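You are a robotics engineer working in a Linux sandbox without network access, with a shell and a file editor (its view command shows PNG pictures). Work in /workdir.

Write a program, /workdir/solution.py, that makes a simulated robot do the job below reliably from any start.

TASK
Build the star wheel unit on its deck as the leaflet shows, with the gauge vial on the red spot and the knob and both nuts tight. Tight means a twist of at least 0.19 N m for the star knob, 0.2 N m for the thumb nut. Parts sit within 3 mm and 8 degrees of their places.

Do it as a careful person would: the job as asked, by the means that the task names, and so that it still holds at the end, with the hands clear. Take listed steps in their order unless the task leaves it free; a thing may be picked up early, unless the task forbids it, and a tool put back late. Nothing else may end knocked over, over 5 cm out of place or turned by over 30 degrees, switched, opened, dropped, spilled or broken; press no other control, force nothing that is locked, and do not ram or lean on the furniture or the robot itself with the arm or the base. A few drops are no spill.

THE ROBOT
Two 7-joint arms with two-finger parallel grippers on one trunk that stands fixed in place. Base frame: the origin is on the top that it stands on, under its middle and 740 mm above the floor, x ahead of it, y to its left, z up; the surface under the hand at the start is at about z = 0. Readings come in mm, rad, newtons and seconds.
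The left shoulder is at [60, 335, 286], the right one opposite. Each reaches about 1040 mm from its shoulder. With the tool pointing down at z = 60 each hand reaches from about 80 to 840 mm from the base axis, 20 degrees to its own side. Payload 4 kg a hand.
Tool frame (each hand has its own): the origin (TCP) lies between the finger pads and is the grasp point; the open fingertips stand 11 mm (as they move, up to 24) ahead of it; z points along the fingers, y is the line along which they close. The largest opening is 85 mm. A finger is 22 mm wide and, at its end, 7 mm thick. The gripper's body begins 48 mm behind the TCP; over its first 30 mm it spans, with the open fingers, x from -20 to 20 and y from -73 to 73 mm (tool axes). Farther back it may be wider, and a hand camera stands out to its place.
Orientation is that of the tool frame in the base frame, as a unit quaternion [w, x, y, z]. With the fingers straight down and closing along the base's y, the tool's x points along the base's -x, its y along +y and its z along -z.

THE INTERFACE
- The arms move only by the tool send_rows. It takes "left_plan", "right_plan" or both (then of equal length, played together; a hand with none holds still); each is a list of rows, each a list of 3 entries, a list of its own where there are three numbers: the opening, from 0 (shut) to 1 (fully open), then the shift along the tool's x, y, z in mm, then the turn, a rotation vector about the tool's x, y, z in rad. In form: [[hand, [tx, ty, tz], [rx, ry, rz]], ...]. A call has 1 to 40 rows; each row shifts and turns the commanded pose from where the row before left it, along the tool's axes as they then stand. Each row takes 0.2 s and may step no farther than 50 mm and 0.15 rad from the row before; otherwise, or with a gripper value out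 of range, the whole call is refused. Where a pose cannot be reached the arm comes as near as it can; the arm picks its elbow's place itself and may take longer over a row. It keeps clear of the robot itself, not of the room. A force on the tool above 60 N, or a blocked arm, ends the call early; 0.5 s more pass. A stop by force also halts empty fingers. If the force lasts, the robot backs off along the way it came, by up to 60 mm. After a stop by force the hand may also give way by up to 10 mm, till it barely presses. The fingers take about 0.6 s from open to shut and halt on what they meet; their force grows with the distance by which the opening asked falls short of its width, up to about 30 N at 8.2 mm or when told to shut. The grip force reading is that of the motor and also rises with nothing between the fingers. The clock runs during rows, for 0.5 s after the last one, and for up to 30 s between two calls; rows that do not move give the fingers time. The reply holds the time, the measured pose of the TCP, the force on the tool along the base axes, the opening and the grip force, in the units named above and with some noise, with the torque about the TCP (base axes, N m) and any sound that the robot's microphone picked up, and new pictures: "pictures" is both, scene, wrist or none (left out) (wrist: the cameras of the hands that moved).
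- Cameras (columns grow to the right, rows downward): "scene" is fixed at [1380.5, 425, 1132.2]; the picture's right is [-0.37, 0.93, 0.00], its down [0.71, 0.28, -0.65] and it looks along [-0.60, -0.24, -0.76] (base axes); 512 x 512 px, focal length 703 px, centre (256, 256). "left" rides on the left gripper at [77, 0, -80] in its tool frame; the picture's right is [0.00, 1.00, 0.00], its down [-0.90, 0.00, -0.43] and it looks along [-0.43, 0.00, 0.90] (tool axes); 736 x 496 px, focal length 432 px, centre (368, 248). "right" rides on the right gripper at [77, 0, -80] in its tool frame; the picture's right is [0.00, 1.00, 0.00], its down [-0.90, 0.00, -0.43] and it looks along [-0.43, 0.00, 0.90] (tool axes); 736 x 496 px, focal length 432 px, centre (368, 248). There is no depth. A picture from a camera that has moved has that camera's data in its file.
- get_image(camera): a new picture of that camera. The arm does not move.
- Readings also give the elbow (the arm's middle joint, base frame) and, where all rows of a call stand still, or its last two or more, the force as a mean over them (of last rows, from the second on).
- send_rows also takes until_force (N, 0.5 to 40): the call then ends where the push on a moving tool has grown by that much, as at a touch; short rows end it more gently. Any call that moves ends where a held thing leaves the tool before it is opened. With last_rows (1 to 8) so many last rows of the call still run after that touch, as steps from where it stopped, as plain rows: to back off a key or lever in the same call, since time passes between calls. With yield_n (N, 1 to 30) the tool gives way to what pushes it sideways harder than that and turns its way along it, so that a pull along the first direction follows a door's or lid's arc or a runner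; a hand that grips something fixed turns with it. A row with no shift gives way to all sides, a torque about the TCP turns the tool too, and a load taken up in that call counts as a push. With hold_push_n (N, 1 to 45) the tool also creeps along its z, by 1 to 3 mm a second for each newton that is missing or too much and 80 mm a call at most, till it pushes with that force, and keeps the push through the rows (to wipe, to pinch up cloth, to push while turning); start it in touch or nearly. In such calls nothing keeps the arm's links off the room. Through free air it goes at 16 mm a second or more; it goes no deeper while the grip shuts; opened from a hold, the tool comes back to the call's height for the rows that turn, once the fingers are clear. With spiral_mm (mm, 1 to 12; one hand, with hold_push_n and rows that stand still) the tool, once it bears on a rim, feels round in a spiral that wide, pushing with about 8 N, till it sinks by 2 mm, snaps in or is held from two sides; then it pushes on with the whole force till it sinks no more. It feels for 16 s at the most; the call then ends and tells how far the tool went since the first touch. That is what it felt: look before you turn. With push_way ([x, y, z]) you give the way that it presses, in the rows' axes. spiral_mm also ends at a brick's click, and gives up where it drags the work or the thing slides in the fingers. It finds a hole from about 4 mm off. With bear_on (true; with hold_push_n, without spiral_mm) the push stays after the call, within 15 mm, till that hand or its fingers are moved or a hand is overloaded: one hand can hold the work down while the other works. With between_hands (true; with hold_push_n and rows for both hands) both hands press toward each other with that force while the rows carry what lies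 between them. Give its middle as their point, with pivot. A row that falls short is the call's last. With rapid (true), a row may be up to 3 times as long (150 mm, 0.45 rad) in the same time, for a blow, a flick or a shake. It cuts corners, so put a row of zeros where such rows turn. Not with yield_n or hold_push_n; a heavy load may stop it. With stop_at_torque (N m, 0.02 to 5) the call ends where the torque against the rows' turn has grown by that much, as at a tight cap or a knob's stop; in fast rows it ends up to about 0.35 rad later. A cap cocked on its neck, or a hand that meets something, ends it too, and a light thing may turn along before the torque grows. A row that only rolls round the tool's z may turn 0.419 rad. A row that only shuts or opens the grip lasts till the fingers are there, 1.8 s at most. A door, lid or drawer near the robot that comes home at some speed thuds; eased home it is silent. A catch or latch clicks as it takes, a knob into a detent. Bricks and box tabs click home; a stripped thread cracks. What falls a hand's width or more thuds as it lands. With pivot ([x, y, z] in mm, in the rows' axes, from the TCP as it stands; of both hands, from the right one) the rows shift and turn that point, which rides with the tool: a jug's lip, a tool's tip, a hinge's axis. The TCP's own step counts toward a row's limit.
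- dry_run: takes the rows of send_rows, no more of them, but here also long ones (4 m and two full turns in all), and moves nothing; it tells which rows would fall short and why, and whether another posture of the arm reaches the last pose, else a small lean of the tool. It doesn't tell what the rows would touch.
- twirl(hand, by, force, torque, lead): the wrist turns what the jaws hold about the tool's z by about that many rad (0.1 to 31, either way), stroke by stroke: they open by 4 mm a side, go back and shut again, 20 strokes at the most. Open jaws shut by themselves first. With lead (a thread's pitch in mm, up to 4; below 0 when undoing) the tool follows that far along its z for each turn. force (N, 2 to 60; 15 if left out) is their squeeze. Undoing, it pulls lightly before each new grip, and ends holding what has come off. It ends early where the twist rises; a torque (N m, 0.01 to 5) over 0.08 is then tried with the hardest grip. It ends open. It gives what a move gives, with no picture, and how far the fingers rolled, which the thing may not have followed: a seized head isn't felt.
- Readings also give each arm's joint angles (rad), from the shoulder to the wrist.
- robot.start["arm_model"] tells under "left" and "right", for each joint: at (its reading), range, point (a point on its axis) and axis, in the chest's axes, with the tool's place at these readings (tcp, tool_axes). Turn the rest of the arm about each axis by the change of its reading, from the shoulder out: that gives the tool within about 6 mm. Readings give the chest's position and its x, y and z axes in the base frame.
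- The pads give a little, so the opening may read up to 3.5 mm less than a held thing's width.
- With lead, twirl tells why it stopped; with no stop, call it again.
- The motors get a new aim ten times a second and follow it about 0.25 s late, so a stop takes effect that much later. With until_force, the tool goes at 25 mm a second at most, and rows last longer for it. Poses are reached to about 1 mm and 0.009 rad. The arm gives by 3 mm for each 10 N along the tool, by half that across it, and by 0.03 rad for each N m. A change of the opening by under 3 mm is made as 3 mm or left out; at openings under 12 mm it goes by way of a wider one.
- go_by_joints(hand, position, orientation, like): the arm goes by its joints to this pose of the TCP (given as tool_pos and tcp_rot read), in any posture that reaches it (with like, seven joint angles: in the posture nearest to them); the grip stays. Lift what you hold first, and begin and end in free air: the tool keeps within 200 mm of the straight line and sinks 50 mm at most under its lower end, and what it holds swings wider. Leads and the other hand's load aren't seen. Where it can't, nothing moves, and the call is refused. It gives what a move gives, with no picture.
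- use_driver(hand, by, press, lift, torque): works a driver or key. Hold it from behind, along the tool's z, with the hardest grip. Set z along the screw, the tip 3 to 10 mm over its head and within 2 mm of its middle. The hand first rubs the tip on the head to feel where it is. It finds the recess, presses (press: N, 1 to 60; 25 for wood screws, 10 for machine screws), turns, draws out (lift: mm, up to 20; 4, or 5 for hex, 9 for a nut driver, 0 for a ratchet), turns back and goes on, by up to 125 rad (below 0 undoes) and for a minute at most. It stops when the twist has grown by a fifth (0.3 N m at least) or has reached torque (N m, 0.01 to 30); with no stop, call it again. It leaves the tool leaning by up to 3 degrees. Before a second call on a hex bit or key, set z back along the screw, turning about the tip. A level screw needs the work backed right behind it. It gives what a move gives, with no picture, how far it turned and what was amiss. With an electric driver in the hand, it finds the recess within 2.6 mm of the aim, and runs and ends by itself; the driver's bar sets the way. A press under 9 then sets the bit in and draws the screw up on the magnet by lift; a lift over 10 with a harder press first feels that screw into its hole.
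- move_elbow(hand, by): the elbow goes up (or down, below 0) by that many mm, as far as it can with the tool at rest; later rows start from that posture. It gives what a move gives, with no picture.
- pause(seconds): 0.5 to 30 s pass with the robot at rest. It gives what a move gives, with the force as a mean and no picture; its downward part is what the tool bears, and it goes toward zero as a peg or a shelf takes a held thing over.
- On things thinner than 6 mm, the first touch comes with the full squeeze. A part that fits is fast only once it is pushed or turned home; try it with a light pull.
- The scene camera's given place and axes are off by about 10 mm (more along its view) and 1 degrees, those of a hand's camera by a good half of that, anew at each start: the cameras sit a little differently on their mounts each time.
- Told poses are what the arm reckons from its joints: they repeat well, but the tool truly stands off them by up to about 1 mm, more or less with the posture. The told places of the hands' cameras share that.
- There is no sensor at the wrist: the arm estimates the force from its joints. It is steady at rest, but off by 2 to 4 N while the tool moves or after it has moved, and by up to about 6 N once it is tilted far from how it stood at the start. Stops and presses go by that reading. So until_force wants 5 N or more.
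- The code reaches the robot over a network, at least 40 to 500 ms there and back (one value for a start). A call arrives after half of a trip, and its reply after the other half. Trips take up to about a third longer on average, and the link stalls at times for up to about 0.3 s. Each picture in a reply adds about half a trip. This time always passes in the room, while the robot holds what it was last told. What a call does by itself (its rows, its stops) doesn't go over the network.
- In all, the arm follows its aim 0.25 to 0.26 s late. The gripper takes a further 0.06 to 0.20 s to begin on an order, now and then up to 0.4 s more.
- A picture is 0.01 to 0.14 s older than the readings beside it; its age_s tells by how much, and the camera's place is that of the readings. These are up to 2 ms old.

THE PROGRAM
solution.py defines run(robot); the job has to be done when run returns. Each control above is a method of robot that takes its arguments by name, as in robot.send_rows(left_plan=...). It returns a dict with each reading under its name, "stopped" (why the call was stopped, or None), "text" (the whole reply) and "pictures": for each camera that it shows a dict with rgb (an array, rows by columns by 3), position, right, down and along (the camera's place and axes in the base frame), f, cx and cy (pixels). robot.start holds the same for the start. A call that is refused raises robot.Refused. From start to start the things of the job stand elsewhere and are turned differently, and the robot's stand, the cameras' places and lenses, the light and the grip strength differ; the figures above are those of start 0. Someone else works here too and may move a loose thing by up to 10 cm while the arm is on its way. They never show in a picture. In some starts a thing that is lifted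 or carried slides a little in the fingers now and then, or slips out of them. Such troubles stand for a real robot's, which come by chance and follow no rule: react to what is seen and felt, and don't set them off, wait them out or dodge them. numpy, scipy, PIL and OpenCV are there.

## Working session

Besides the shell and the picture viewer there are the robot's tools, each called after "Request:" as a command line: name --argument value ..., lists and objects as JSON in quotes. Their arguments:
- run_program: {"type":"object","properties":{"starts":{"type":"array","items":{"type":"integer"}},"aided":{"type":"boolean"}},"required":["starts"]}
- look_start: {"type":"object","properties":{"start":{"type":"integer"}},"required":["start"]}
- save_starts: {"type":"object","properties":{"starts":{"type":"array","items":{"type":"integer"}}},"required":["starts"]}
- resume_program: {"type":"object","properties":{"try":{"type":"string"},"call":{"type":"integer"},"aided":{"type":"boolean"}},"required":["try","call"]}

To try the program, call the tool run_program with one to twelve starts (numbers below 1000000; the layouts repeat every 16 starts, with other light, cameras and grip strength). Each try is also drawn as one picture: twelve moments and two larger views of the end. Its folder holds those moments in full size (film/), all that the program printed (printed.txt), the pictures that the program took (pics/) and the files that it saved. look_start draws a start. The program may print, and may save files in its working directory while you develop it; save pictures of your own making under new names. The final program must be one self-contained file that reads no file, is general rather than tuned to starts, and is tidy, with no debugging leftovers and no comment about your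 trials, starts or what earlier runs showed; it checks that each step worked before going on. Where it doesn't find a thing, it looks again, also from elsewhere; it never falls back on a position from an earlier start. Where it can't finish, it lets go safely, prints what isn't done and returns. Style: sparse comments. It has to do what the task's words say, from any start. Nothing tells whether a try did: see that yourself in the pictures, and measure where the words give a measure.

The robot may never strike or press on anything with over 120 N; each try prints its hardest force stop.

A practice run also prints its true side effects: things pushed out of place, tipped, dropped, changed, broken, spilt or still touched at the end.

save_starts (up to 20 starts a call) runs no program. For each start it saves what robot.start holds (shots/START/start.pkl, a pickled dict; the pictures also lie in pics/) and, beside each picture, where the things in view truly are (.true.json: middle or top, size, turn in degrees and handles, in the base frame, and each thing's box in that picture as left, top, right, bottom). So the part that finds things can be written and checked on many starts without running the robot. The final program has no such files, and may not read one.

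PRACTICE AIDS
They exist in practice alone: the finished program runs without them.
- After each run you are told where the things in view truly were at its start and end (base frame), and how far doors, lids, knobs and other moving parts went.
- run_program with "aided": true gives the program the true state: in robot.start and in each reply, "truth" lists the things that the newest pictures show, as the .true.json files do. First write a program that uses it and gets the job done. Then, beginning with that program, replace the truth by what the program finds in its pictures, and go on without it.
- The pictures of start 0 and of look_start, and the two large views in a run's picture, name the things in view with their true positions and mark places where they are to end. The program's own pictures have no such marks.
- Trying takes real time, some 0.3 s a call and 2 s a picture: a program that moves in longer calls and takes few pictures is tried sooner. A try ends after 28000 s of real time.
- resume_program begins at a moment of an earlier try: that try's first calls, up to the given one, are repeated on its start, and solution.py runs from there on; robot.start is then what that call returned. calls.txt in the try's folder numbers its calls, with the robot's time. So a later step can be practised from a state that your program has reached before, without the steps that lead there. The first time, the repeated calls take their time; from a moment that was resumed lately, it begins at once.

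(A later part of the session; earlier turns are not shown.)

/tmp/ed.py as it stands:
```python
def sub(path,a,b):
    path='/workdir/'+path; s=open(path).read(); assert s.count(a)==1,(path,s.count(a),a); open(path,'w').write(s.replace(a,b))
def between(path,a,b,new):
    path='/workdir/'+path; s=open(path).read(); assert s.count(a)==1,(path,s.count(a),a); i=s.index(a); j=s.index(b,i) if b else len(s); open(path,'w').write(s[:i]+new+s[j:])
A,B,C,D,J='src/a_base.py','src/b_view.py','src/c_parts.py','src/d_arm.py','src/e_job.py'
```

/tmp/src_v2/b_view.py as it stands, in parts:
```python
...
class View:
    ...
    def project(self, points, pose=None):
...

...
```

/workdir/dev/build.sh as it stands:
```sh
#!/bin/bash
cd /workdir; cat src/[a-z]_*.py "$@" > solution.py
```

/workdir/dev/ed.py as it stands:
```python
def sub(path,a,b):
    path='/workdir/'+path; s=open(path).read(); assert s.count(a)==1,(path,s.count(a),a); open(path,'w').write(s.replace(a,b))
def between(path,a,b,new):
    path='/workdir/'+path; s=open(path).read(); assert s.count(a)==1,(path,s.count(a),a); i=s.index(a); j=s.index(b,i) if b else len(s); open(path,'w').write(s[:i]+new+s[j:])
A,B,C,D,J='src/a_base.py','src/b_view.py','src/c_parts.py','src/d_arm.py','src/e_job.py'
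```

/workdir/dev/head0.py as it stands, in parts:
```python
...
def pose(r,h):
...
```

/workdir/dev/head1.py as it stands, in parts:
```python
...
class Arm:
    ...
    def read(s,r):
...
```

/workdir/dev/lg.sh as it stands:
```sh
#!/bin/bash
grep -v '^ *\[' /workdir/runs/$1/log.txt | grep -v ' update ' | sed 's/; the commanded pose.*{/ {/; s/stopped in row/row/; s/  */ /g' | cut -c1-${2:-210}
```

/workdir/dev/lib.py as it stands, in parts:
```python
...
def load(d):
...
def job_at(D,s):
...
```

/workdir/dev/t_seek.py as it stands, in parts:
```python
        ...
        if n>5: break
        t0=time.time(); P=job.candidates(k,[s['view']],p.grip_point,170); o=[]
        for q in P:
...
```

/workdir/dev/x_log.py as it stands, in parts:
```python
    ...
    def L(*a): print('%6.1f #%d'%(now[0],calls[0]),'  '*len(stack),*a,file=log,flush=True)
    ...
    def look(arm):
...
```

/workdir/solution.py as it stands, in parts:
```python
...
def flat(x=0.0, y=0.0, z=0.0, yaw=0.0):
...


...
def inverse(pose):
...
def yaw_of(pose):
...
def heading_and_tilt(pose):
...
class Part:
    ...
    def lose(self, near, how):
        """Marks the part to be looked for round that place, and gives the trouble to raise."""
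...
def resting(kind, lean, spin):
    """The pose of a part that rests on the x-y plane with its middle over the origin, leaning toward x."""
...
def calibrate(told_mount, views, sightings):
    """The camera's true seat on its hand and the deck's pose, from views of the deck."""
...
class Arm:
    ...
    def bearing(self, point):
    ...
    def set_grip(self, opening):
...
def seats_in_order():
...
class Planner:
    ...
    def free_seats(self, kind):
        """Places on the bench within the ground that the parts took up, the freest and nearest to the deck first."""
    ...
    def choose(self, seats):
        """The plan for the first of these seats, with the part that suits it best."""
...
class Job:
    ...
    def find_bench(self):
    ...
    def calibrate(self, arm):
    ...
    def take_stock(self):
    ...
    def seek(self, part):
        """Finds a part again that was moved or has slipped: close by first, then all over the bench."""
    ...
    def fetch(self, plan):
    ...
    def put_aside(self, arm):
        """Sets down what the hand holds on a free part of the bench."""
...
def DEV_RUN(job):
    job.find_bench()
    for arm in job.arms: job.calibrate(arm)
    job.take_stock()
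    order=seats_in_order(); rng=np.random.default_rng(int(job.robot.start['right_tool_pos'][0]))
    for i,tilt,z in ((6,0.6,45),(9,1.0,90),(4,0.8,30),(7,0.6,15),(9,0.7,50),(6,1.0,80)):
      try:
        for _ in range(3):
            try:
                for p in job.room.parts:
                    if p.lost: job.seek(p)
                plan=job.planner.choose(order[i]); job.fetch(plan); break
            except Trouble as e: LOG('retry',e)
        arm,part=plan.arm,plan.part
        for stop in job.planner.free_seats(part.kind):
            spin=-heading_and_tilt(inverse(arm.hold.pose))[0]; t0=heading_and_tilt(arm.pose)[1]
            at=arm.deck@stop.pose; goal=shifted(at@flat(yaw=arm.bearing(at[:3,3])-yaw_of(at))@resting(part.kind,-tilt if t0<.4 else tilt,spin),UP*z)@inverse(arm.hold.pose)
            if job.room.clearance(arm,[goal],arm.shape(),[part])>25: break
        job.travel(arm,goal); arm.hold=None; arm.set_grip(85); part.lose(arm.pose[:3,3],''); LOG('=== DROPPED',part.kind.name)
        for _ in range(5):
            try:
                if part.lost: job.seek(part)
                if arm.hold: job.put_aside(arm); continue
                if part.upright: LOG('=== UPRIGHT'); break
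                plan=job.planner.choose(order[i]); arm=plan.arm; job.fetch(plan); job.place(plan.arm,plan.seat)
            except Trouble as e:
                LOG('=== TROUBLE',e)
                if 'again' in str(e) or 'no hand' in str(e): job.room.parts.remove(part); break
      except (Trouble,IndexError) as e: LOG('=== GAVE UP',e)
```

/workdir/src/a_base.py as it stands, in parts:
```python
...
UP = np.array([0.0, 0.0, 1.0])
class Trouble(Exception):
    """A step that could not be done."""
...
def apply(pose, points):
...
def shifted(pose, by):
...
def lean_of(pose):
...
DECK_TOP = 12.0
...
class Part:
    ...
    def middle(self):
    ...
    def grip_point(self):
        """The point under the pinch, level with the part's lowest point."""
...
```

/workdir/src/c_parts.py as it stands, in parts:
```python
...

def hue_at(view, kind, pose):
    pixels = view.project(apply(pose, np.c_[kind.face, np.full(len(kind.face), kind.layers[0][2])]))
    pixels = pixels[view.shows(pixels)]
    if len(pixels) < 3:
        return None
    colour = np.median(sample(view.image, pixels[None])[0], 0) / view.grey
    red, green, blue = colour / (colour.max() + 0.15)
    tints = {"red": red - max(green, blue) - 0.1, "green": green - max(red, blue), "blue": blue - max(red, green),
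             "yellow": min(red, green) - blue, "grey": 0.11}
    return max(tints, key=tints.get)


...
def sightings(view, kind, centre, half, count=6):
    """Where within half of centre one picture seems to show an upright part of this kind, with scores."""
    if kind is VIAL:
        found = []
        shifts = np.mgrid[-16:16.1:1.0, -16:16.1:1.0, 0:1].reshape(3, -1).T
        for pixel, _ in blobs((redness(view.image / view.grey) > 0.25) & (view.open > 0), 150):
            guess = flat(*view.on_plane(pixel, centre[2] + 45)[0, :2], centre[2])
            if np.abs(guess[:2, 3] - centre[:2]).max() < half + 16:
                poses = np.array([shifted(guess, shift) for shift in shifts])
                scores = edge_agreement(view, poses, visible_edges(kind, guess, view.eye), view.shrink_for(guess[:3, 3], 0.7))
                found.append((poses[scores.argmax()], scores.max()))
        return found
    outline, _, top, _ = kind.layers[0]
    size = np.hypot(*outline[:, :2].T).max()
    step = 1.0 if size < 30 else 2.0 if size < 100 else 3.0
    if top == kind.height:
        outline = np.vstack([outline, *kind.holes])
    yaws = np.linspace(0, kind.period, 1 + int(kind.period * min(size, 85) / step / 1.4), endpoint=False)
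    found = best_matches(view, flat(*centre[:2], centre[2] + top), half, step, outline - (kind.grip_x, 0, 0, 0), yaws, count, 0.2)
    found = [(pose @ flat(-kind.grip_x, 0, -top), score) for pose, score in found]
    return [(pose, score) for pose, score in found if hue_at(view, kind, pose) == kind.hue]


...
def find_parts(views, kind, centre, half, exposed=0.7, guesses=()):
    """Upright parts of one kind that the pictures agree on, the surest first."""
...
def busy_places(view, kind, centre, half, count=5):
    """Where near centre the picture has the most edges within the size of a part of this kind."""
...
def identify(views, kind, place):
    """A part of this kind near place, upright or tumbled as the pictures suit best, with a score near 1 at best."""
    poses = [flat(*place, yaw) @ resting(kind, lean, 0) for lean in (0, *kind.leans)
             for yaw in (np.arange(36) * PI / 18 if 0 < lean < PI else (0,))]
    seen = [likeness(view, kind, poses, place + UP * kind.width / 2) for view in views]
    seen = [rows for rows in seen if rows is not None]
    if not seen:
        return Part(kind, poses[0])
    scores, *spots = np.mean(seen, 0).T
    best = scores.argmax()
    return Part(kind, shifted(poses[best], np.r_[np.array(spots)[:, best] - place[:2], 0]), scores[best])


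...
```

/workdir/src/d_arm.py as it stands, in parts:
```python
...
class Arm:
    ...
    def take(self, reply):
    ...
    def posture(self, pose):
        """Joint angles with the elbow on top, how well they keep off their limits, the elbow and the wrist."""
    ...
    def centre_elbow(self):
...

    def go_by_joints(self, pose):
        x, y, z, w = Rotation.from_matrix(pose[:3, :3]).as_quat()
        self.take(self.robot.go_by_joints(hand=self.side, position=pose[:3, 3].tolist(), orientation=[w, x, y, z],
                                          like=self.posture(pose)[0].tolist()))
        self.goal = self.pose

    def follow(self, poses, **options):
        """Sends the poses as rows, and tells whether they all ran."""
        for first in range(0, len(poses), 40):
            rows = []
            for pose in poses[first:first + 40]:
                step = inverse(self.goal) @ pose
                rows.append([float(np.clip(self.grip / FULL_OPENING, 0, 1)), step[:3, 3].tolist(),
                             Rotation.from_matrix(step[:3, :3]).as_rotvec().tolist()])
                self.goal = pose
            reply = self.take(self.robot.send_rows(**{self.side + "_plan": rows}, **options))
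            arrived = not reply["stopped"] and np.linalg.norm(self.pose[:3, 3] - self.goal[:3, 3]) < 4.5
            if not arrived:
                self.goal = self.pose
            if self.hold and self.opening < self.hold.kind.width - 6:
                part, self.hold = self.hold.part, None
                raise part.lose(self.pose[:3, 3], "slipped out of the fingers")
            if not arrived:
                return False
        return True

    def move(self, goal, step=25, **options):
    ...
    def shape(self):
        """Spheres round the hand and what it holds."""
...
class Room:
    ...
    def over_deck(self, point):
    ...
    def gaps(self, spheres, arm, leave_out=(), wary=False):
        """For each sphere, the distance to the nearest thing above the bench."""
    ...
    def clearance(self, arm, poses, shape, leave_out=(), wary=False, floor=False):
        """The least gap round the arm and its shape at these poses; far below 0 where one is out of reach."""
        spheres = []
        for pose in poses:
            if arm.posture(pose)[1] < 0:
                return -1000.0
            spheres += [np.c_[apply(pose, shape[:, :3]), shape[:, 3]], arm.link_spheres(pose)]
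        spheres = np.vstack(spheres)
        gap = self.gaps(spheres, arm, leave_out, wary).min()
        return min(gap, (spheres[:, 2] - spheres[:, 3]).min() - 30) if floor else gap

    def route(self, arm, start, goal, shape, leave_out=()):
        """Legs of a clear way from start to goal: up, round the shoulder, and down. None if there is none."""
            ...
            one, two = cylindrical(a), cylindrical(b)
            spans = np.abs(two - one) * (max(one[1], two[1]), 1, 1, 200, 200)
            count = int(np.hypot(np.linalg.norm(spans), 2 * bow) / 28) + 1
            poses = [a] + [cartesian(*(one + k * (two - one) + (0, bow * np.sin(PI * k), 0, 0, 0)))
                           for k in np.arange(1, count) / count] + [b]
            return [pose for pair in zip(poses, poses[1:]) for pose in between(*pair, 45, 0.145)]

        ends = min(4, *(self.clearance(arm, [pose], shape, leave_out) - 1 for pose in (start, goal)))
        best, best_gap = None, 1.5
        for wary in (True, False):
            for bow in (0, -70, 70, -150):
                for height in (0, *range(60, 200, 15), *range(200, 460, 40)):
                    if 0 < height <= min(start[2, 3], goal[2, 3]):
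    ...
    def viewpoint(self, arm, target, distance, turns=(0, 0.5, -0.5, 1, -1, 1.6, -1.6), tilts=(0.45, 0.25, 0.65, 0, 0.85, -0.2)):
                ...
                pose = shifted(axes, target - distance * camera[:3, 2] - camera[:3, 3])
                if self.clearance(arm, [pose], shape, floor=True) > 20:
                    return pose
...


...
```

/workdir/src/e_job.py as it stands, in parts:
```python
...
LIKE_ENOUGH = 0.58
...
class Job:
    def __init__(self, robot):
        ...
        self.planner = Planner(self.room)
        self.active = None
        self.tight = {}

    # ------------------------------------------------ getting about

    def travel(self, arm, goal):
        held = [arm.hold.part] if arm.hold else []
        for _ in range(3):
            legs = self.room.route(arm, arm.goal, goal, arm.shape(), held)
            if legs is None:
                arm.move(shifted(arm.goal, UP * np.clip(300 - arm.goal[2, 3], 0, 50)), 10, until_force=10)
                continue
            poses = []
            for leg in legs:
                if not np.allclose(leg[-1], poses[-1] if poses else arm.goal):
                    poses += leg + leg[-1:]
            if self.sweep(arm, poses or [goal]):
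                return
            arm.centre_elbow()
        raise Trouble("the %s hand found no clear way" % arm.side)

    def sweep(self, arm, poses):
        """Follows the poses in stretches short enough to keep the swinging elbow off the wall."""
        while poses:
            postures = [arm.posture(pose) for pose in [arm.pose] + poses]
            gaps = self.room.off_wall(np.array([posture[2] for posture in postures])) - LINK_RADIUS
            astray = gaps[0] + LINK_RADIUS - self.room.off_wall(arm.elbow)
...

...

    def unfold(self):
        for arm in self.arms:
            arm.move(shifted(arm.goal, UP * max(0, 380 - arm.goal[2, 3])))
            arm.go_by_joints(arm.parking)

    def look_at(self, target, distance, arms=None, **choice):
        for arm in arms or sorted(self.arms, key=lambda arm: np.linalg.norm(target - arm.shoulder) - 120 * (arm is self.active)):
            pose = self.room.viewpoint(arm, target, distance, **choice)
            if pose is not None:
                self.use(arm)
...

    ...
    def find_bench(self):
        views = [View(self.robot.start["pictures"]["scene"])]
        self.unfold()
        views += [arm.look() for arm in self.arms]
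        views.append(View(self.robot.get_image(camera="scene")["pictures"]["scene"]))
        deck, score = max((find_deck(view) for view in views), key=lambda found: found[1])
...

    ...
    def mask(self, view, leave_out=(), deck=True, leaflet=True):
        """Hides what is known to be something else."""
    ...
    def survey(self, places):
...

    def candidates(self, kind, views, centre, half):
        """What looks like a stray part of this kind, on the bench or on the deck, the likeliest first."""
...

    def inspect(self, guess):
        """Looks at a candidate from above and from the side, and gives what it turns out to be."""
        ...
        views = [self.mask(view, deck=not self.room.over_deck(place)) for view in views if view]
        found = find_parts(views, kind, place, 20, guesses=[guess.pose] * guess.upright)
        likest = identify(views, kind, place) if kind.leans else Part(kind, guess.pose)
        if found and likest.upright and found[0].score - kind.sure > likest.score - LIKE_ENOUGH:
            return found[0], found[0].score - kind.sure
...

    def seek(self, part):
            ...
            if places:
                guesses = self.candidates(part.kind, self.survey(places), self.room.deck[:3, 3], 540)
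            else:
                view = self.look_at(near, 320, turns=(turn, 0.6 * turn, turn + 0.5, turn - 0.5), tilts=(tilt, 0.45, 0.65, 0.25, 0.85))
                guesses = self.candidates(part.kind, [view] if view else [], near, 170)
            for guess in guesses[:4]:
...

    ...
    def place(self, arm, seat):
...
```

```bash
cd /workdir && cp -r src /tmp/src_v3 && cat > /tmp/e1.py <<'E'
exec(open('/workdir/dev/ed.py').read())
sub(C,'''def hue_at(view, kind, pose):
    pixels = view.project(apply(pose, np.c_[kind.face, np.full(len(kind.face), kind.layers[0][2])]))
''','''def hue_at(view, kind, pose, z):
    pixels = view.project(apply(pose, np.c_[kind.face, np.full(len(kind.face), z)]))
''')
sub(C,'if hue_at(view, kind, pose) == kind.hue]','if hue_at(view, kind, pose, top) == kind.hue]')
sub(C,'''    return Part(kind, shifted(poses[best], np.r_[np.array(spots)[:, best] - place[:2], 0]), scores[best])
''','''    pose = shifted(poses[best], np.r_[np.array(spots)[:, best] - place[:2], 0])
    tinted = any(hue_at(view, kind, pose, kind.height / 2) == kind.hue for view in views)
    return Part(kind, pose, scores[best] * (1 if tinted else 0.6))
''')
E
python3 /tmp/e1.py; cat > dev/t_insp.py <<'E'
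exec(open('/workdir/dev/lib.py').read())
for d in sys.argv[1:]:
    D=load('/workdir/runs/'+d); S=D['shots']; i=0
    while i<len(S)-1:
        if not (S[i]['tag'].endswith('inspect') and S[i+1]['tag'].endswith('inspect')): i+=1; continue
        a,b=S[i],S[i+1]; i+=2
        job=job_at(D,a); L=[p for p in job.room.parts if p.lost]
        if not L: continue
        g=L[0]; k=g.kind; place=np.r_[g.middle[:2],g.grip_point[2]]
        ts=[t for s in (a,b) for t in s['truth'] if t['name']==k.name and np.linalg.norm(t['centre']-g.middle)<20]
        V=[job.mask(s['view'],deck=not job.room.over_deck(place)) for s in (a,b)]
        f=find_parts(V,k,place,20,guesses=[g.pose]*g.upright); l=identify(V,k,place) if k.leans else None
        print(d[4:],k.name.split()[-1],'TRUE tilt %s'%ts[0]['tilt'] if ts else 'false','| up %.2f'%(f[0].score-k.sure) if f else '| up none','| like %.2f lean %.0f'%(l.score-LIKE_ENOUGH,np.degrees(lean_of(l.pose))) if l else '', '%.1f'%np.linalg.norm(l.middle-ts[0]['centre']) if ts and l else '',flush=True)
    del D,S
E
python3 dev/t_insp.py 028_start68 028_start72 027_start67 027_start73 027_start66 027_start72 027_start77 027_start68 025_start63
```

```text
Traceback (most recent call last):
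  File "/workdir/dev/t_insp.py", line 12, in <module>
    f=find_parts(V,k,place,20,guesses=[g.pose]*g.upright); l=identify(V,k,place) if k.leans else None
                                      ~~~~~~~~^~~~~~~~~~
TypeError: can't multiply sequence by non-int of type 'numpy.bool'
```

```bash
cd /workdir && sed -i 's/guesses=\[guess.pose\] \* guess.upright/guesses=[guess.pose] if guess.upright else []/' src/e_job.py && sed -i 's/guesses=\[g.pose\]\*g.upright/guesses=[g.pose] if g.upright else []/' dev/t_insp.py && python3 dev/t_insp.py 028_start68 028_start72 027_start67 027_start73 027_start66 027_start72 027_start77 027_start68 025_start63
```

```text
start68 nut TRUE tilt 180 | up -0.19 | like 0.27 lean 180 1.0
start68 nut TRUE tilt 90 | up -0.45 | like 0.11 lean 90 0.3
start68 nut false | up -0.56 | like -0.24 lean 90 
start68 nut TRUE tilt 0 | up 0.20 | like 0.18 lean 0 0.8
start68 knob false | up none | like -0.26 lean 54 
start68 knob false | up none | like -0.28 lean 54 
start68 knob false | up -0.50 | like -0.18 lean 54 
start68 vial TRUE tilt 90 | up -0.40 | like 0.22 lean 90 0.9
start72 nut TRUE tilt 180 | up -0.32 | like 0.17 lean 180 0.9
start72 nut false | up none | like -0.58 lean 0 
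start72 nut TRUE tilt 90 | up -0.44 | like 0.03 lean 90 1.0
start72 nut TRUE tilt 0 | up 0.16 | like 0.05 lean 0 1.0
```

```bash
cd /workdir && cat > /tmp/e2.py <<'E'
exec(open('/workdir/dev/ed.py').read())
between(J,'    def candidates(self','    def inspect(self','''    def candidates(self, stray, views, centre, half):
        """What looks like the stray part, on the bench or on the deck, the likeliest first."""
        room, kind, found = self.room, stray.kind, []
        for on_deck in (False, True):
            masked = [self.mask(view, deck=not on_deck) for view in views]
            level = np.r_[centre[:2], room.deck[2, 3] - (0 if on_deck else DECK_TOP)]
            parts = find_parts(masked, kind, level, half)[:2]
            if kind.leans:
                places = [(masked, part.grip_point) for part in parts]
                places += [([view], place) for view in masked for place in busy_places(view, kind, level, half)]
                parts = [part for part in parts if part.score > kind.sure]
                parts += [identify(some, kind, place) for some, place in places if room.over_deck(place) == on_deck]
            found += [part for part in parts if room.over_deck(part.grip_point) == on_deck]
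        found = [part for part in found if room.gaps(np.array([(*part.middle, -3)]), None, [stray])[0] > min(kind.width, kind.height) / 2]
        return sorted(found, key=lambda part: -part.score)

''')
sub(J,'if found and likest.upright and found[0].score','if found and found[0].score')
sub(J,'self.candidates(part.kind, self.survey(places)','self.candidates(part, self.survey(places)')
sub(J,'self.candidates(part.kind, [view] if view','self.candidates(part, [view] if view')
between(J,'    def travel(self','    def sweep(self','''    def travel(self, arm, goal):
        """Goes to goal by a clear way; where there is none, from higher up or by way of the parking place."""
        for attempt in range(4):
            if self.go(arm, goal):
                return
            if attempt == 0:
                arm.move(shifted(arm.goal, UP * np.clip(300 - arm.goal[2, 3], 0, 50)), 10, until_force=10)
            elif not self.go(arm, arm.parking):
                arm.unfold()
            arm.centre_elbow()
        raise Trouble("the %s hand found no clear way" % arm.side)

    def go(self, arm, goal):
        legs = self.room.route(arm, arm.goal, goal, arm.shape(), [arm.hold.part] if arm.hold else [])
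        poses = []
        for leg in legs or []:
            if not np.allclose(leg[-1], poses[-1] if poses else arm.goal):
                poses += leg + leg[-1:]
        return legs is not None and self.sweep(arm, poses or [goal])

''')
between(J,'    def unfold(self','    def look_at(self','')
sub(J,'''        self.unfold()
        views += [arm.look() for arm in self.arms]
''','''        for arm in self.arms:
            arm.unfold()
        views += [arm.look() for arm in self.arms]
''')
between(D,'    def go_by_joints(self','    def follow(self','''    def unfold(self):
        """Rises, and goes by the joints to the parking place."""
        self.move(shifted(self.goal, UP * max(0, 380 - self.goal[2, 3])))
        x, y, z, w = Rotation.from_matrix(self.parking[:3, :3]).as_quat()
        self.take(self.robot.go_by_joints(hand=self.side, position=self.parking[:3, 3].tolist(), orientation=[w, x, y, z],
                                          like=self.posture(self.parking)[0].tolist()))
        self.goal = self.pose

''')
sub(D,'''            if arm.posture(pose)[1] < 0:
                return -1000.0''','''            if arm.posture(pose)[1] < -0.03:
                return -np.inf''')
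sub(D,'the least gap round' if False else '''at these poses; far below 0 where one is out of reach."""''','''at these poses; minus infinity if one is out of reach."""''')
sub(D,'''        best, best_gap = None, 1.5
''','''        if ends == -np.inf:
            return None
        best, best_gap = None, 1.5
''')
sub(D,'''                if self.clearance(arm, [pose], shape, floor=True) > 20:''','''                if arm.posture(pose)[1] > 0 and self.clearance(arm, [pose], shape, floor=True) > 20:''')
sub(J,'''        self.active = None
        self.tight = {}
''','''        self.active = None
''')
E
python3 /tmp/e2.py; sed -i 's/job.candidates(k,/job.candidates(p,/' dev/t_seek.py; python3 dev/t_seek.py 028_start68 028_start72 027_start67 027_start73; grep -n "go_by_joints\|unfold" src/*
```

```text
start68 nut 180 2s 0.85 180 *0 | 0.45 180 [668. -75.  25.] | 0.36 72 [563. -99.  12.]
start68 nut 90 3s 0.70 90 *1 | 0.50 72 [474. -69.  24.] | 0.44 180 [432. 118.  25.]
start68 nut 0 3s 0.96 0 *1 | 0.46 90 [445. 121.  25.] | 0.42 180 [658. 125.  25.]
start68 knob 90 3s 0.78 90 *1 | 0.46 90 [657. -73.  35.] | 0.45 54 [704.  -2.  19.]
start68 vial 90 1s 0.84 90 *1 | 0.41 90 [462. -77.  27.] | 0.24 0 [297. -53.  39.]
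start72 nut 180 2s 0.83 0 *2 | 0.37 72 [ 465. -243.   12.] | 0.36 72 [450. -73.  12.]
start72 nut 90 3s 0.58 90 *1 | 0.50 0 [ 244. -124.   14.] | 0.44 72 [421. -70.  24.]
start72 nut 0 2s 0.94 0 *1
start67 collar 0 1s 0.90 0 *1 | 0.28 90 [401. 134.  33.] | 0.24 90 [363.  48.  21.]
start67 collar 0 1s 0.88 0 *1 | 0.25 90 [364. 114.  21.] | 0.17 90 [439. 307.  21.]
start67 wheel 0 0s 0.96 0 *1
start67 nut 180 2s 0.82 180 *1 | 0.42 72 [552. -51.  23.] | 0.41 72 [608. -94.  11.]
start67 nut 180 2s 0.84 0 *1 | 0.39 72 [389. -96.  11.] | 0.36 72 [603. -96.  11.]
start73 knob 0 2s 0.82 0 *1
src/d_arm.py:73:    def unfold(self):
src/d_arm.py:77:        self.take(self.robot.go_by_joints(hand=self.side, position=self.parking[:3, 3].tolist(), orientation=[w, x, y, z],
src/e_job.py:32:                arm.unfold()
src/e_job.py:89:            arm.unfold()
```

```bash
cd /workdir && cat > dev/x_drop.py <<'E'
def DEV_RUN(job):
    job.find_bench()
    for arm in job.arms: job.calibrate(arm)
    job.take_stock()
    order=seats_in_order(); rng=np.random.default_rng(int(job.robot.start['right_tool_pos'][0]*10))
    todo=[(6,0.6,45),(9,1.0,90),(4,0.8,30),(7,0.6,15),(9,0.7,50),(6,1.0,80),(8,0.9,60),(2,0.9,40),(4,1.0,60)]
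    for j in rng.permutation(len(todo))[:7]:
      i,tilt,z=todo[j]
      try:
        for _ in range(3):
            try:
                for p in job.room.parts:
                    if p.lost: job.seek(p)
                if job.active and job.active.hold: job.put_aside(job.active)
                plan=job.planner.choose(order[i]); job.fetch(plan); break
            except Trouble as e: LOG('retry',e)
        else: continue
        arm,part=plan.arm,plan.part; goal=None
        for stop in job.planner.free_seats(part.kind):
            spin=-heading_and_tilt(inverse(arm.hold.pose))[0]; t0=heading_and_tilt(arm.pose)[1]
            at=arm.deck@stop.pose; g=shifted(at@flat(yaw=arm.bearing(at[:3,3])-yaw_of(at)+rng.uniform(-.8,.8))@resting(part.kind,-tilt if t0<.4 else tilt,spin),UP*z)@inverse(arm.hold.pose)
            if arm.posture(g)[1]>0.05 and job.room.clearance(arm,[g],arm.shape(),[part])>25: goal=g; break
        if goal is None: LOG('=== NO DROP POSE'); job.put_aside(arm); continue
        job.travel(arm,goal); arm.hold=None; arm.set_grip(85); part.lose(arm.pose[:3,3],''); LOG('=== DROPPED',part.kind.name)
        for _ in range(6):
            try:
                if part.lost: job.seek(part)
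                if arm.hold: job.put_aside(arm); continue
                if part.upright: LOG('=== UPRIGHT'); break
                plan=job.planner.choose(order[i]); arm=plan.arm; job.fetch(plan); job.place(plan.arm,plan.seat)
            except Trouble as e:
                LOG('=== TROUBLE',e)
                if 'again' in str(e) or 'no hand' in str(e): job.room.parts.remove(part); break
      except (Trouble,IndexError) as e: LOG('=== GAVE UP',e)
E
dev/build.sh dev/x_log.py dev/x_drop.py; python3 -c "import ast;ast.parse(open('solution.py').read())"
```

```text
(no output)
```

Request:
run_program --starts '[68,72,66,77]' --aided true

```text
start 68: the program ran to its end; ended at 684 s after 379 calls; force stops 0; side effects: star vial is still touched; picture: runs/029_start68/film.png
truly, at the start (base frame, mm): bronze collar middle [381.0, 201.0, 5.0], turned -42.0 degrees; white star wheel middle [620.0, 290.0, 11.0], turned 88.0 degrees; black spacer middle [409.0, -123.0, 7.0], turned -19.0 degrees; blue star wheel middle [792.0, 6.0, 11.0], turned 148.0 degrees; curved guide middle [158.0, -111.0, 6.0], turned 63.0 degrees; red gauge vial middle [884.0, -138.0, 39.0], turned -5.0 degrees; clamp disc middle [488.0, 185.0, 5.0], turned -140.0 degrees; steel sleeve middle [274.0, -11.0, 11.0], turned -98.0 degrees; steel sleeve middle [406.0, -52.0, 11.0], turned 167.0 degrees; star knob middle [334.0, -39.0, 14.0], turned -135.0 degrees; thumb nut middle [318.0, 120.0, 13.0], turned 75.0 degrees; thumb nut middle [220.0, 86.0, 13.0], turned 100.0 degrees; leaflet middle [550.0, -289.0, 133.0], turned -180.0 degrees
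truly, at the end (base frame, mm): bronze collar middle [381.0, 201.0, 5.0], turned -42.0 degrees; white star wheel middle [620.0, 290.0, 11.0], turned 88.0 degrees; black spacer middle [409.0, -123.0, 7.0], turned -19.0 degrees; blue star wheel middle [792.0, 6.0, 11.0], turned 148.0 degrees; curved guide middle [158.0, -111.0, 6.0], turned 63.0 degrees; red gauge vial middle [500.0, 329.0, 421.0], turned 52.0 degrees; clamp disc middle [488.0, 185.0, 5.0], turned -140.0 degrees; steel sleeve middle [772.0, -91.0, 11.0], turned -150.0 degrees; steel sleeve middle [772.0, -123.0, 11.0], turned 115.0 degrees; star knob middle [349.0, 60.0, 23.0], turned 15.0 degrees; thumb nut middle [318.0, 120.0, 13.0], turned 75.0 degrees; thumb nut middle [220.0, 86.0, 13.0], turned 100.0 degrees; leaflet middle [550.0, -289.0, 133.0], turned -180.0 degrees
time 684.0 calls 379 real 733

start 72: the program ran to its end; ended at 969 s after 434 calls; force stops 0; side effects: none; picture: runs/029_start72/film.png
truly, at the start (base frame, mm): bronze collar middle [489.0, -21.0, 5.0], turned 163.0 degrees; white star wheel middle [215.0, 317.0, 11.0], turned 121.0 degrees; black spacer middle [370.0, -334.0, 7.0], turned -146.0 degrees; blue star wheel middle [412.0, 277.0, 11.0], turned 93.0 degrees; curved guide middle [236.0, -259.0, 6.0], turned 88.0 degrees; red gauge vial middle [404.0, 466.0, 39.0], turned 75.0 degrees; clamp disc middle [446.0, -138.0, 5.0], turned 4.0 degrees; steel sleeve middle [224.0, -120.0, 11.0], turned -179.0 degrees; steel sleeve middle [307.0, -139.0, 11.0], turned 16.0 degrees; star knob middle [450.0, -270.0, 14.0], turned -117.0 degrees; thumb nut middle [366.0, -188.0, 13.0], turned 116.0 degrees; thumb nut middle [572.0, -282.0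, 13.0], turned -104.0 degrees; leaflet middle [639.0, 50.0, 133.0], turned -90.0 degrees
truly, at the end (base frame, mm): bronze collar middle [490.0, -20.0, 5.0], turned 163.0 degrees; white star wheel middle [215.0, 317.0, 11.0], turned 121.0 degrees; black spacer middle [370.0, -334.0, 7.0], turned -146.0 degrees; blue star wheel middle [412.0, 277.0, 11.0], turned 93.0 degrees; curved guide middle [236.0, -259.0, 6.0], turned 88.0 degrees; red gauge vial middle [404.0, 466.0, 39.0], turned 75.0 degrees; clamp disc middle [329.0, -271.0, 5.0], turned -6.0 degrees; steel sleeve middle [329.0, 370.0, 11.0], turned -109.0 degrees; steel sleeve middle [541.0, -279.0, 11.0], turned 45.0 degrees; star knob middle [410.0, -269.0, 14.0], turned 156.0 degrees; thumb nut middle [453.0, -32.0, 12.0], turned 146.0 degrees; thumb nut middle [370.0, -189.0, 13.0], turned 137.0 degrees; leaflet middle [639.0, 50.0, 133.0], turned -90.0 degrees
time 968.9 calls 434 real 865

start 66: the program ran to its end; ended at 1035 s after 590 calls; force stops 0; side effects: none; picture: runs/029_start66/film.png
truly, at the start (base frame, mm): bronze collar middle [346.0, 273.0, 5.0], turned 158.0 degrees; white star wheel middle [894.0, 132.0, 11.0], turned 168.0 degrees; black spacer middle [657.0, 160.0, 7.0], turned 56.0 degrees; blue star wheel middle [905.0, -93.0, 11.0], turned -30.0 degrees; curved guide middle [284.0, -197.0, 6.0], turned -98.0 degrees; red gauge vial middle [777.0, 127.0, 39.0], turned 112.0 degrees; clamp disc middle [513.0, -115.0, 5.0], turned -26.0 degrees; steel sleeve middle [231.0, -4.0, 11.0], turned 56.0 degrees; steel sleeve middle [328.0, 110.0, 11.0], turned -86.0 degrees; star knob middle [304.0, -33.0, 14.0], turned 112.0 degrees; thumb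 nut middle [489.0, 244.0, 13.0], turned -6.0 degrees; thumb nut middle [356.0, 29.0, 13.0], turned 108.0 degrees; leaflet middle [598.0, -302.0, 133.0], turned 177.0 degrees
truly, at the end (base frame, mm): bronze collar middle [346.0, 273.0, 5.0], turned 158.0 degrees; white star wheel middle [894.0, 132.0, 11.0], turned 168.0 degrees; black spacer middle [657.0, 160.0, 7.0], turned 56.0 degrees; blue star wheel middle [905.0, -93.0, 11.0], turned -30.0 degrees; curved guide middle [284.0, -197.0, 6.0], turned -98.0 degrees; red gauge vial middle [777.0, 127.0, 39.0], turned 112.0 degrees; clamp disc middle [513.0, -115.0, 5.0], turned -26.0 degrees; steel sleeve middle [399.0, -61.0, 11.0], turned 74.0 degrees; steel sleeve middle [612.0, -190.0, 10.0], turned 94.0 degrees; star knob middle [561.0, 223.0, 23.0], turned 75.0 degrees; thumb nut middle [802.0, 20.0, 13.0], turned -136.0 degrees; thumb nut middle [678.0, -120.0, 12.0], turned 7.0 degrees; leaflet middle [598.0, -302.0, 133.0], turned 177.0 degrees
time 1034.7 calls 590 real 932

start 77: the program ran to its end; ended at 685 s after 372 calls; force stops 0; side effects: star vial is still touched; picture: runs/029_start77/film.png
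truly, at the start (base frame, mm): bronze collar middle [374.0, 38.0, 5.0], turned -163.0 degrees; white star wheel middle [757.0, 223.0, 11.0], turned 149.0 degrees; black spacer middle [521.0, 278.0, 7.0], turned -163.0 degrees; blue star wheel middle [854.0, 49.0, 11.0], turned -1.0 degrees; curved guide middle [241.0, -138.0, 6.0], turned 159.0 degrees; red gauge vial middle [879.0, -62.0, 39.0], turned 118.0 degrees; clamp disc middle [209.0, 76.0, 5.0], turned -69.0 degrees; steel sleeve middle [404.0, -49.0, 11.0], turned -12.0 degrees; steel sleeve middle [564.0, 176.0, 11.0], turned -18.0 degrees; star knob middle [298.0, 160.0, 14.0], turned -34.0 degrees; thumb nut middle [713.0, -153.0, 13.0], turned -164.0 degrees; thumb nut middle [582.0, -159.0, 13.0], turned 67.0 degrees; leaflet middle [640.0, -314.0, 133.0], turned -179.0 degrees
truly, at the end (base frame, mm): 
time 685.4 calls 372 real 741
```

```bash
cd /workdir && for s in 68 77; do echo "--- $s"; dev/lg.sh 029_start$s 200 | grep -v 'close_look\|check_hold\|STOP' | sed 's/change \[[^]]*\] \[[^]]*\]//; s/open .* at / at /' | cut -c1-200; done
```

```text
--- 68
 264.9 #125 take_stock -> wheel 0.84 wheel 0.90 guide 0.84 vial 0.72 collar 0.84 knob 0.73 disc 0.94 sleeve 0.86 nut 0.90 nut 0.86 spacer 0.61 sleeve 0.81
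 264.9 #125 choose -> left star knob head -0.78 tilt 0.00 spare 16 cost 0.00 
 312.3 #145 fetch left star knob head -0.78 tilt 0.00 spare 16 cost 0.00 ->  at [333.44 -38.44 54.46] TRUE [333.0, -38.0, 54.0] yaw -135
 319.0 #147 === DROPPED star knob
 319.0 #147 seek: star knob [738. -95.3 14. ] 0 TRUE [700.0, -89.0, 14.0] yaw -79.0 tilt 180
 330.4 #153 inspect star knob [701.4 -89.98 14.43] 11 s0.75 TRUE [700.0, -89.0, 14.0] yaw -79.0 tilt 180 -> star knob [700.97 -92.24 14.43] 0 s0.68 LEAN180 TRUE [700.0, -89.0, 14.0] yaw -79.0 tilt 180
 330.4 #153 seek star knob [700.97 -92.24 14.43] 0 LEAN180 TRUE [700.0, -89.0, 14.0] yaw -79.0 tilt 180 -> 
 330.4 #153 choose -> right star knob head -0.52 tilt 0.78 spare 16 cost 2.09 RELAY 
 375.9 #176 fetch right star knob head -0.52 tilt 0.78 spare 16 cost 2.09 RELAY ->  at [699.76 -91.75 54.43] TRUE [699.0, -91.0, 54.0] ya
 395.4 #187 lower right seat[ 60. 200. -12.] [346.25 73.89 23.42] ->  at [349.56 60.35 21.31] TRUE [350.0, 60.0, 23.0] yaw 15.0 tilt 90
 398.7 #190 seek: star knob [349.84 60.36 23.42] -75 LEAN90 TRUE [349.0, 60.0, 23.0] yaw 15.0 tilt 90
 424.3 #208 inspect star knob [350.51 54.85 14.42] 0 s0.61 TRUE [349.0, 60.0, 23.0] yaw 15.0 tilt 90 -> star knob [351.44 55.38 14.42] 0 s0.65 TRUE [349.0, 60.0, 23.0] yaw 15.0 tilt 90 
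 424.3 #208 seek star knob [351.44 55.38 14.42] 0 TRUE [349.0, 60.0, 23.0] yaw 15.0 tilt 90 -> 
 424.3 #208 === UPRIGHT
 424.3 #208 choose -> left steel sleeve head -0.05 tilt 0.00 spare 16 cost 1.05 
 459.5 #232 fetch left steel sleeve head -0.05 tilt 0.00 spare 16 cost 1.05 ->  at [406.18 -52.45 51.8 ] TRUE [406.0, -52.0, 51.0] yaw 1
 466.4 #234 === DROPPED steel sleeve
 466.4 #234 seek: steel sleeve [743.2 -87. 11. ] 0 TRUE [772.0, -123.0, 11.0] yaw 115.0 tilt 0
 483.7 #243 inspect steel sleeve [ 772.48 -122.44 11.42] -0 s0.94 TRUE [772.0, -123.0, 11.0] yaw 115.0 tilt 0 -> steel sleeve [ 772.24 -122.94 11.42] 0 s0.86 TRUE [772.0, -123.0, 11.0] yaw 115.0 tilt 
 483.7 #243 seek steel sleeve [ 772.24 -122.94 11.42] 0 TRUE [772.0, -123.0, 11.0] yaw 115.0 tilt 0 -> 
 483.7 #243 === UPRIGHT
 483.7 #243 choose -> left steel sleeve head -1.01 tilt 0.00 spare 16 cost 0.00 
 511.3 #261 fetch left steel sleeve head -1.01 tilt 0.00 spare 16 cost 0.00 ->  at [274.26 -12.28 51.58] TRUE [274.0, -12.0, 51.0] yaw 
 522.7 #265 === DROPPED steel sleeve
 522.7 #265 seek: steel sleeve [814. -95.1 11. ] 0 TRUE [772.0, -91.0, 11.0] yaw -150.0 tilt 180
 543.6 #276 inspect steel sleeve [772.25 -91.47 11.42] 0 s0.94 TRUE [772.0, -91.0, 11.0] yaw -150.0 tilt 180 -> steel sleeve [771.9 -91.2 11.42] 0 s0.87 TRUE [772.0, -91.0, 11.0] yaw -150.0 tilt 180 
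 543.6 #276 seek steel sleeve [771.9 -91.2 11.42] 0 TRUE [772.0, -91.0, 11.0] yaw -150.0 tilt 180 -> 
 543.6 #276 === UPRIGHT
 543.6 #276 choose -> left red gauge vial head -0.52 tilt 0.85 spare 16 cost 2.11 
 566.1 #295 fetch left red gauge vial head -0.52 tilt 0.85 spare 16 cost 2.11 ->  at [ 883.84 -137.61 77.81] TRUE [883.0, -138.0, 78.0] 
 574.5 #297 === DROPPED red gauge vial
 574.5 #297 seek: red gauge vial [328.9 -69.4 38.5] 0 TRUE [339.0, -72.0, 15.0] yaw 68.0 tilt 90
 584.0 #303 inspect red gauge vial [337.59 -72.73 15.42] -20 s0.88 LEAN90 TRUE [339.0, -72.0, 15.0] yaw 68.0 tilt 90 -> red gauge vial [339.29 -73.27 15.42] -20 s0.87 LEAN90 TRUE [339.0, -72.0, 15.0] 
 584.0 #303 seek red gauge vial [339.29 -73.27 15.42] -20 LEAN90 TRUE [339.0, -72.0, 15.0] yaw 68.0 tilt 90 -> 
 584.0 #303 choose -> left red gauge vial head -0.35 tilt 0.00 spare 16 cost 1.31 RELAY 
 601.5 #318 fetch left red gauge vial head -0.35 tilt 0.00 spare 16 cost 1.31 RELAY ->  at [338.86 -72.7 55.21] TRUE [339.0, -72.0, 55.0
 613.8 #323 travel !! the left hand found no clear way
 613.8 #323 place !! the left hand found no clear way
 613.8 #323 === TROUBLE the left hand found no clear way
 613.8 #323 put_aside: left
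 618.8 #327 travel !! the left hand found no clear way
 618.8 #327 place !! the left hand found no clear way
 618.8 #327 put_aside !! the left hand found no clear way
 618.8 #327 === TROUBLE the left hand found no clear way
 618.8 #327 put_aside: left
 624.0 #331 travel !! the left hand found no clear way
 624.0 #331 place !! the left hand found no clear way
 624.0 #331 put_aside !! the left hand found no clear way
 624.0 #331 === TROUBLE the left hand found no clear way
 624.0 #331 put_aside: left
 629.1 #335 travel !! the left hand found no clear way
 629.1 #335 place !! the left hand found no clear way
 629.1 #335 put_aside !! the left hand found no clear way
 629.1 #335 === TROUBLE the left hand found no clear way
 629.1 #335 put_aside: left
 634.2 #339 travel !! the left hand found no clear way
 634.2 #339 place !! the left hand found no clear way
 634.2 #339 put_aside !! the left hand found no clear way
 634.2 #339 === TROUBLE the left hand found no clear way
 634.2 #339 put_aside: left
 639.4 #343 travel !! the left hand found no clear way
 639.4 #343 place !! the left hand found no clear way
 639.4 #343 put_aside !! the left hand found no clear way
 639.4 #343 === TROUBLE the left hand found no clear way
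 639.4 #343 put_aside: left
 644.4 #347 travel !! the left hand found no clear way
 644.4 #347 place !! the left hand found no clear way
 644.4 #347 put_aside !! the left hand found no clear way
 644.4 #347 retry the left hand found no clear way
 644.4 #347 put_aside: left
 649.3 #351 travel !! the left hand found no clear way
 649.3 #351 place !! the left hand found no clear way
 649.3 #351 put_aside !! the left hand found no clear way
 649.3 #351 retry the left hand found no clear way
 649.3 #351 put_aside: left
 654.3 #355 travel !! the left hand found no clear way
 654.3 #355 place !! the left hand found no clear way
 654.3 #355 put_aside !! the left hand found no clear way
 654.3 #355 retry the left hand found no clear way
 654.3 #355 put_aside: left
 659.3 #359 travel !! the left hand found no clear way
 659.3 #359 place !! the left hand found no clear way
 659.3 #359 put_aside !! the left hand found no clear way
 659.3 #359 retry the left hand found no clear way
 659.3 #359 put_aside: left
 664.3 #363 travel !! the left hand found no clear way
 664.3 #363 place !! the left hand found no clear way
 664.3 #363 put_aside !! the left hand found no clear way
 664.3 #363 retry the left hand found no clear way
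 664.3 #363 put_aside: left
 669.2 #367 travel !! the left hand found no clear way
 669.2 #367 place !! the left hand found no clear way
 669.2 #367 put_aside !! the left hand found no clear way
 669.2 #367 retry the left hand found no clear way
 669.2 #367 put_aside: left
 674.2 #371 travel !! the left hand found no clear way
 674.2 #371 place !! the left hand found no clear way
 674.2 #371 put_aside !! the left hand found no clear way
 674.2 #371 retry the left hand found no clear way
 674.2 #371 put_aside: left
 679.1 #375 travel !! the left hand found no clear way
 679.1 #375 place !! the left hand found no clear way
 679.1 #375 put_aside !! the left hand found no clear way
 679.1 #375 retry the left hand found no clear way
 679.1 #375 put_aside: left
 684.0 #379 travel !! the left hand found no clear way
 684.0 #379 place !! the left hand found no clear way
 684.0 #379 put_aside !! the left hand found no clear way
 684.0 #379 retry the left hand found no clear way
--- 77
 245.6 #100 take_stock -> wheel 0.90 wheel 0.90 guide 0.94 vial 0.73 collar 0.97 knob 0.74 disc 0.97 spacer 0.73 sleeve 0.94 sleeve 0.93 nut 0.87 nut 0.77
 245.6 #100 choose -> left black spacer head -0.11 tilt 0.00 spare 16 cost 0.00 
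 289.9 #120 fetch left black spacer head -0.11 tilt 0.00 spare 16 cost 0.00 ->  at [521.72 278.52 47.43] TRUE [521.0, 278.0, 48.0] yaw 
 298.0 #122 === DROPPED black spacer
 298.0 #122 seek: black spacer [ 786.9 -101.2 7. ] 0 TRUE [846.0, -89.0, 7.0] yaw -145.0 tilt 0
 314.1 #131 inspect black spacer [845.11 -89.61 7.2 ] 0 s0.82 TRUE [846.0, -89.0, 7.0] yaw -145.0 tilt 0 -> black spacer [844.62 -89.58 7.2 ] 0 s0.80 TRUE [846.0, -89.0, 7.0] yaw -145.0 tilt 0 
 314.1 #131 seek black spacer [844.62 -89.58 7.2 ] 0 TRUE [846.0, -89.0, 7.0] yaw -145.0 tilt 0 -> 
 314.1 #131 === UPRIGHT
 314.1 #131 choose -> left steel sleeve head -0.30 tilt 0.00 spare 16 cost 0.00 
 341.4 #149 fetch left steel sleeve head -0.30 tilt 0.00 spare 16 cost 0.00 ->  at [563.55 176.02 50.2 ] TRUE [563.0, 176.0, 50.0] yaw 
 348.0 #151 === DROPPED steel sleeve
 348.0 #151 seek: steel sleeve [ 439.6 -126.9 11. ] 0 TRUE [440.0, -141.0, 10.0] yaw 0.0 tilt 90
 381.8 #170 inspect steel sleeve [ 441.54 -140.7 10.2 ] 90 s0.80 LEAN90 TRUE [440.0, -141.0, 10.0] yaw 0.0 tilt 90 -> steel sleeve [ 442.09 -140.78 10.2 ] -90 s0.79 LEAN90 TRUE [440.0, -141.0, 10.0] y
 381.8 #170 seek steel sleeve [ 442.09 -140.78 10.2 ] -90 LEAN90 TRUE [440.0, -141.0, 10.0] yaw 0.0 tilt 90 -> 
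 381.8 #170 choose -> left steel sleeve head -1.57 tilt 0.00 spare 16 cost 0.05 RELAY 
 426.6 #190 fetch left steel sleeve head -1.57 tilt 0.00 spare 16 cost 0.05 RELAY ->  at [ 441.62 -140.51 50.23] TRUE [441.0, -141.0, 50.
 438.8 #197 lower left seat[220. 80. -12.] [509.07 222.74 10.62] ->  at [519.85 219.67 9.96] TRUE [520.0, 220.0, 10.0] yaw 
 442.8 #200 seek: steel sleeve [519.7 219.91 10.62] -15 LEAN90 TRUE [520.0, 219.0, 10.0] yaw 73.0 tilt 90
 456.7 #209 inspect steel sleeve [519.41 218.1 10.19] -20 s0.87 LEAN90 TRUE [520.0, 219.0, 10.0] yaw 73.0 tilt 90 -> steel sleeve [519.73 218.59 10.19] -20 s0.84 LEAN90 TRUE [520.0, 219.0, 10.0] yaw 7
 456.7 #209 seek steel sleeve [519.73 218.59 10.19] -20 LEAN90 TRUE [520.0, 219.0, 10.0] yaw 73.0 tilt 90 -> 
 456.7 #209 choose -> left steel sleeve head -0.35 tilt -0.65 spare 16 cost 3.10 RELAY 
 476.0 #224 fetch left steel sleeve head -0.35 tilt -0.65 spare 16 cost 3.10 RELAY ->  at [518.33 218.94 50.21] TRUE [519.0, 219.0, 50.
 488.5 #230 lower left seat[-140. 160. -12.] [ 440.54 -140.27 0.62] ->  at [ 440.86 -140.52 9.08] TRUE [441.0, -140.0, 11.
 492.0 #233 seek: steel sleeve [ 440.54 -140.27 11.62] -134 TRUE [441.0, -140.0, 12.0] yaw 44.0 tilt 179
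 524.8 #255 inspect steel sleeve [ 441.1 -139.67 11.19] 0 s0.98 TRUE [441.0, -140.0, 12.0] yaw 44.0 tilt 179 -> steel sleeve [ 440.8 -139.55 11.19] 0 s0.73 TRUE [441.0, -140.0, 12.0] yaw 44.0 tilt 179
 524.8 #255 seek steel sleeve [ 440.8 -139.55 11.19] 0 TRUE [441.0, -140.0, 12.0] yaw 44.0 tilt 179 -> 
 524.8 #255 === UPRIGHT
 524.8 #255 choose -> left red gauge vial head -0.45 tilt 0.70 spare 16 cost 1.77 
 556.0 #277 fetch left red gauge vial head -0.45 tilt 0.70 spare 16 cost 1.77 ->  at [879.12 -61.5 76.77] TRUE [879.0, -62.0, 39.0] yaw 1
 562.5 #279 === DROPPED red gauge vial
 562.5 #279 seek: red gauge vial [623.9 216.5 38.5] 0 TRUE [879.0, -62.0, 39.0] yaw 118.0 tilt 0
 572.8 #285 inspect red gauge vial [623.9 219.5 15.19] 0 s0.86 LEAN90 TRUE [879.0, -62.0, 39.0] yaw 118.0 tilt 0 -> red gauge vial [623.9 219.5 15.19] 0 s0.82 LEAN90 TRUE [879.0, -62.0, 39.0] yaw 118.
 572.8 #285 seek red gauge vial [623.9 219.5 15.19] 0 LEAN90 TRUE [879.0, -62.0, 39.0] yaw 118.0 tilt 0 -> 
 572.8 #285 choose -> left red gauge vial head 0.00 tilt 0.00 spare 16 cost 1.21 RELAY 
 592.6 #300 fetch left red gauge vial head 0.00 tilt 0.00 spare 16 cost 1.21 RELAY ->  at [623.52 219.46 54.39] TRUE [879.0, -62.0, 39.0
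 602.4 #304 travel !! the left hand found no clear way
 602.4 #304 place !! the left hand found no clear way
 602.4 #304 === TROUBLE the left hand found no clear way
 602.4 #304 put_aside: left
 607.3 #308 travel !! the left hand found no clear way
 607.3 #308 place !! the left hand found no clear way
 607.3 #308 put_aside !! the left hand found no clear way
 607.3 #308 === TROUBLE the left hand found no clear way
 607.3 #308 put_aside: left
 612.2 #312 travel !! the left hand found no clear way
 612.2 #312 place !! the left hand found no clear way
 612.2 #312 put_aside !! the left hand found no clear way
 612.2 #312 === TROUBLE the left hand found no clear way
 612.2 #312 put_aside: left
 617.4 #316 travel !! the left hand found no clear way
 617.4 #316 place !! the left hand found no clear way
 617.4 #316 put_aside !! the left hand found no clear way
 617.4 #316 === TROUBLE the left hand found no clear way
 617.4 #316 put_aside: left
 622.4 #320 travel !! the left hand found no clear way
 622.4 #320 place !! the left hand found no clear way
 622.4 #320 put_aside !! the left hand found no clear way
 622.4 #320 === TROUBLE the left hand found no clear way
 622.4 #320 put_aside: left
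 627.3 #324 travel !! the left hand found no clear way
 627.3 #324 place !! the left hand found no clear way
 627.3 #324 put_aside !! the left hand found no clear way
 627.3 #324 === TROUBLE the left hand found no clear way
 627.3 #324 put_aside: left
 632.3 #328 travel !! the left hand found no clear way
 632.3 #328 place !! the left hand found no clear way
 632.3 #328 put_aside !! the left hand found no clear way
 632.3 #328 retry the left hand found no clear way
 632.3 #328 put_aside: left
 637.2 #332 travel !! the left hand found no clear way
 637.2 #332 place !! the left hand found no clear way
 637.2 #332 put_aside !! the left hand found no clear way
 637.2 #332 retry the left hand found no clear way
 637.2 #332 put_aside: left
 642.1 #336 travel !! the left hand found no clear way
 642.1 #336 place !! the left hand found no clear way
 642.1 #336 put_aside !! the left hand found no clear way
 642.1 #336 retry the left hand found no clear way
 642.1 #336 put_aside: left
 646.8 #340 travel !! the left hand found no clear way
 646.8 #340 place !! the left hand found no clear way
 646.8 #340 put_aside !! the left hand found no clear way
 646.8 #340 retry the left hand found no clear way
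 646.8 #340 put_aside: left
 651.7 #344 travel !! the left hand found no clear way
 651.7 #344 place !! the left hand found no clear way
 651.7 #344 put_aside !! the left hand found no clear way
 651.7 #344 retry the left hand found no clear way
 651.7 #344 put_aside: left
 656.5 #348 travel !! the left hand found no clear way
 656.5 #348 place !! the left hand found no clear way
 656.5 #348 put_aside !! the left hand found no clear way
 656.5 #348 retry the left hand found no clear way
 656.5 #348 put_aside: left
 661.4 #352 travel !! the left hand found no clear way
 661.4 #352 place !! the left hand found no clear way
 661.4 #352 put_aside !! the left hand found no clear way
 661.4 #352 retry the left hand found no clear way
 661.4 #352 put_aside: left
 666.1 #356 travel !! the left hand found no clear way
 666.1 #356 place !! the left hand found no clear way
 666.1 #356 put_aside !! the left hand found no clear way
 666.1 #356 retry the left hand found no clear way
 666.1 #356 put_aside: left
 671.0 #360 travel !! the left hand found no clear way
 671.0 #360 place !! the left hand found no clear way
 671.0 #360 put_aside !! the left hand found no clear way
 671.0 #360 retry the left hand found no clear way
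 671.0 #360 put_aside: left
 675.7 #364 travel !! the left hand found no clear way
 675.7 #364 place !! the left hand found no clear way
 675.7 #364 put_aside !! the left hand found no clear way
 675.7 #364 retry the left hand found no clear way
 675.7 #364 put_aside: left
 680.5 #368 travel !! the left hand found no clear way
 680.5 #368 place !! the left hand found no clear way
 680.5 #368 put_aside !! the left hand found no clear way
 680.5 #368 retry the left hand found no clear way
 680.5 #368 put_aside: left
 685.4 #372 travel !! the left hand found no clear way
 685.4 #372 place !! the left hand found no clear way
 685.4 #372 put_aside !! the left hand found no clear way
 685.4 #372 retry the left hand found no clear way
```

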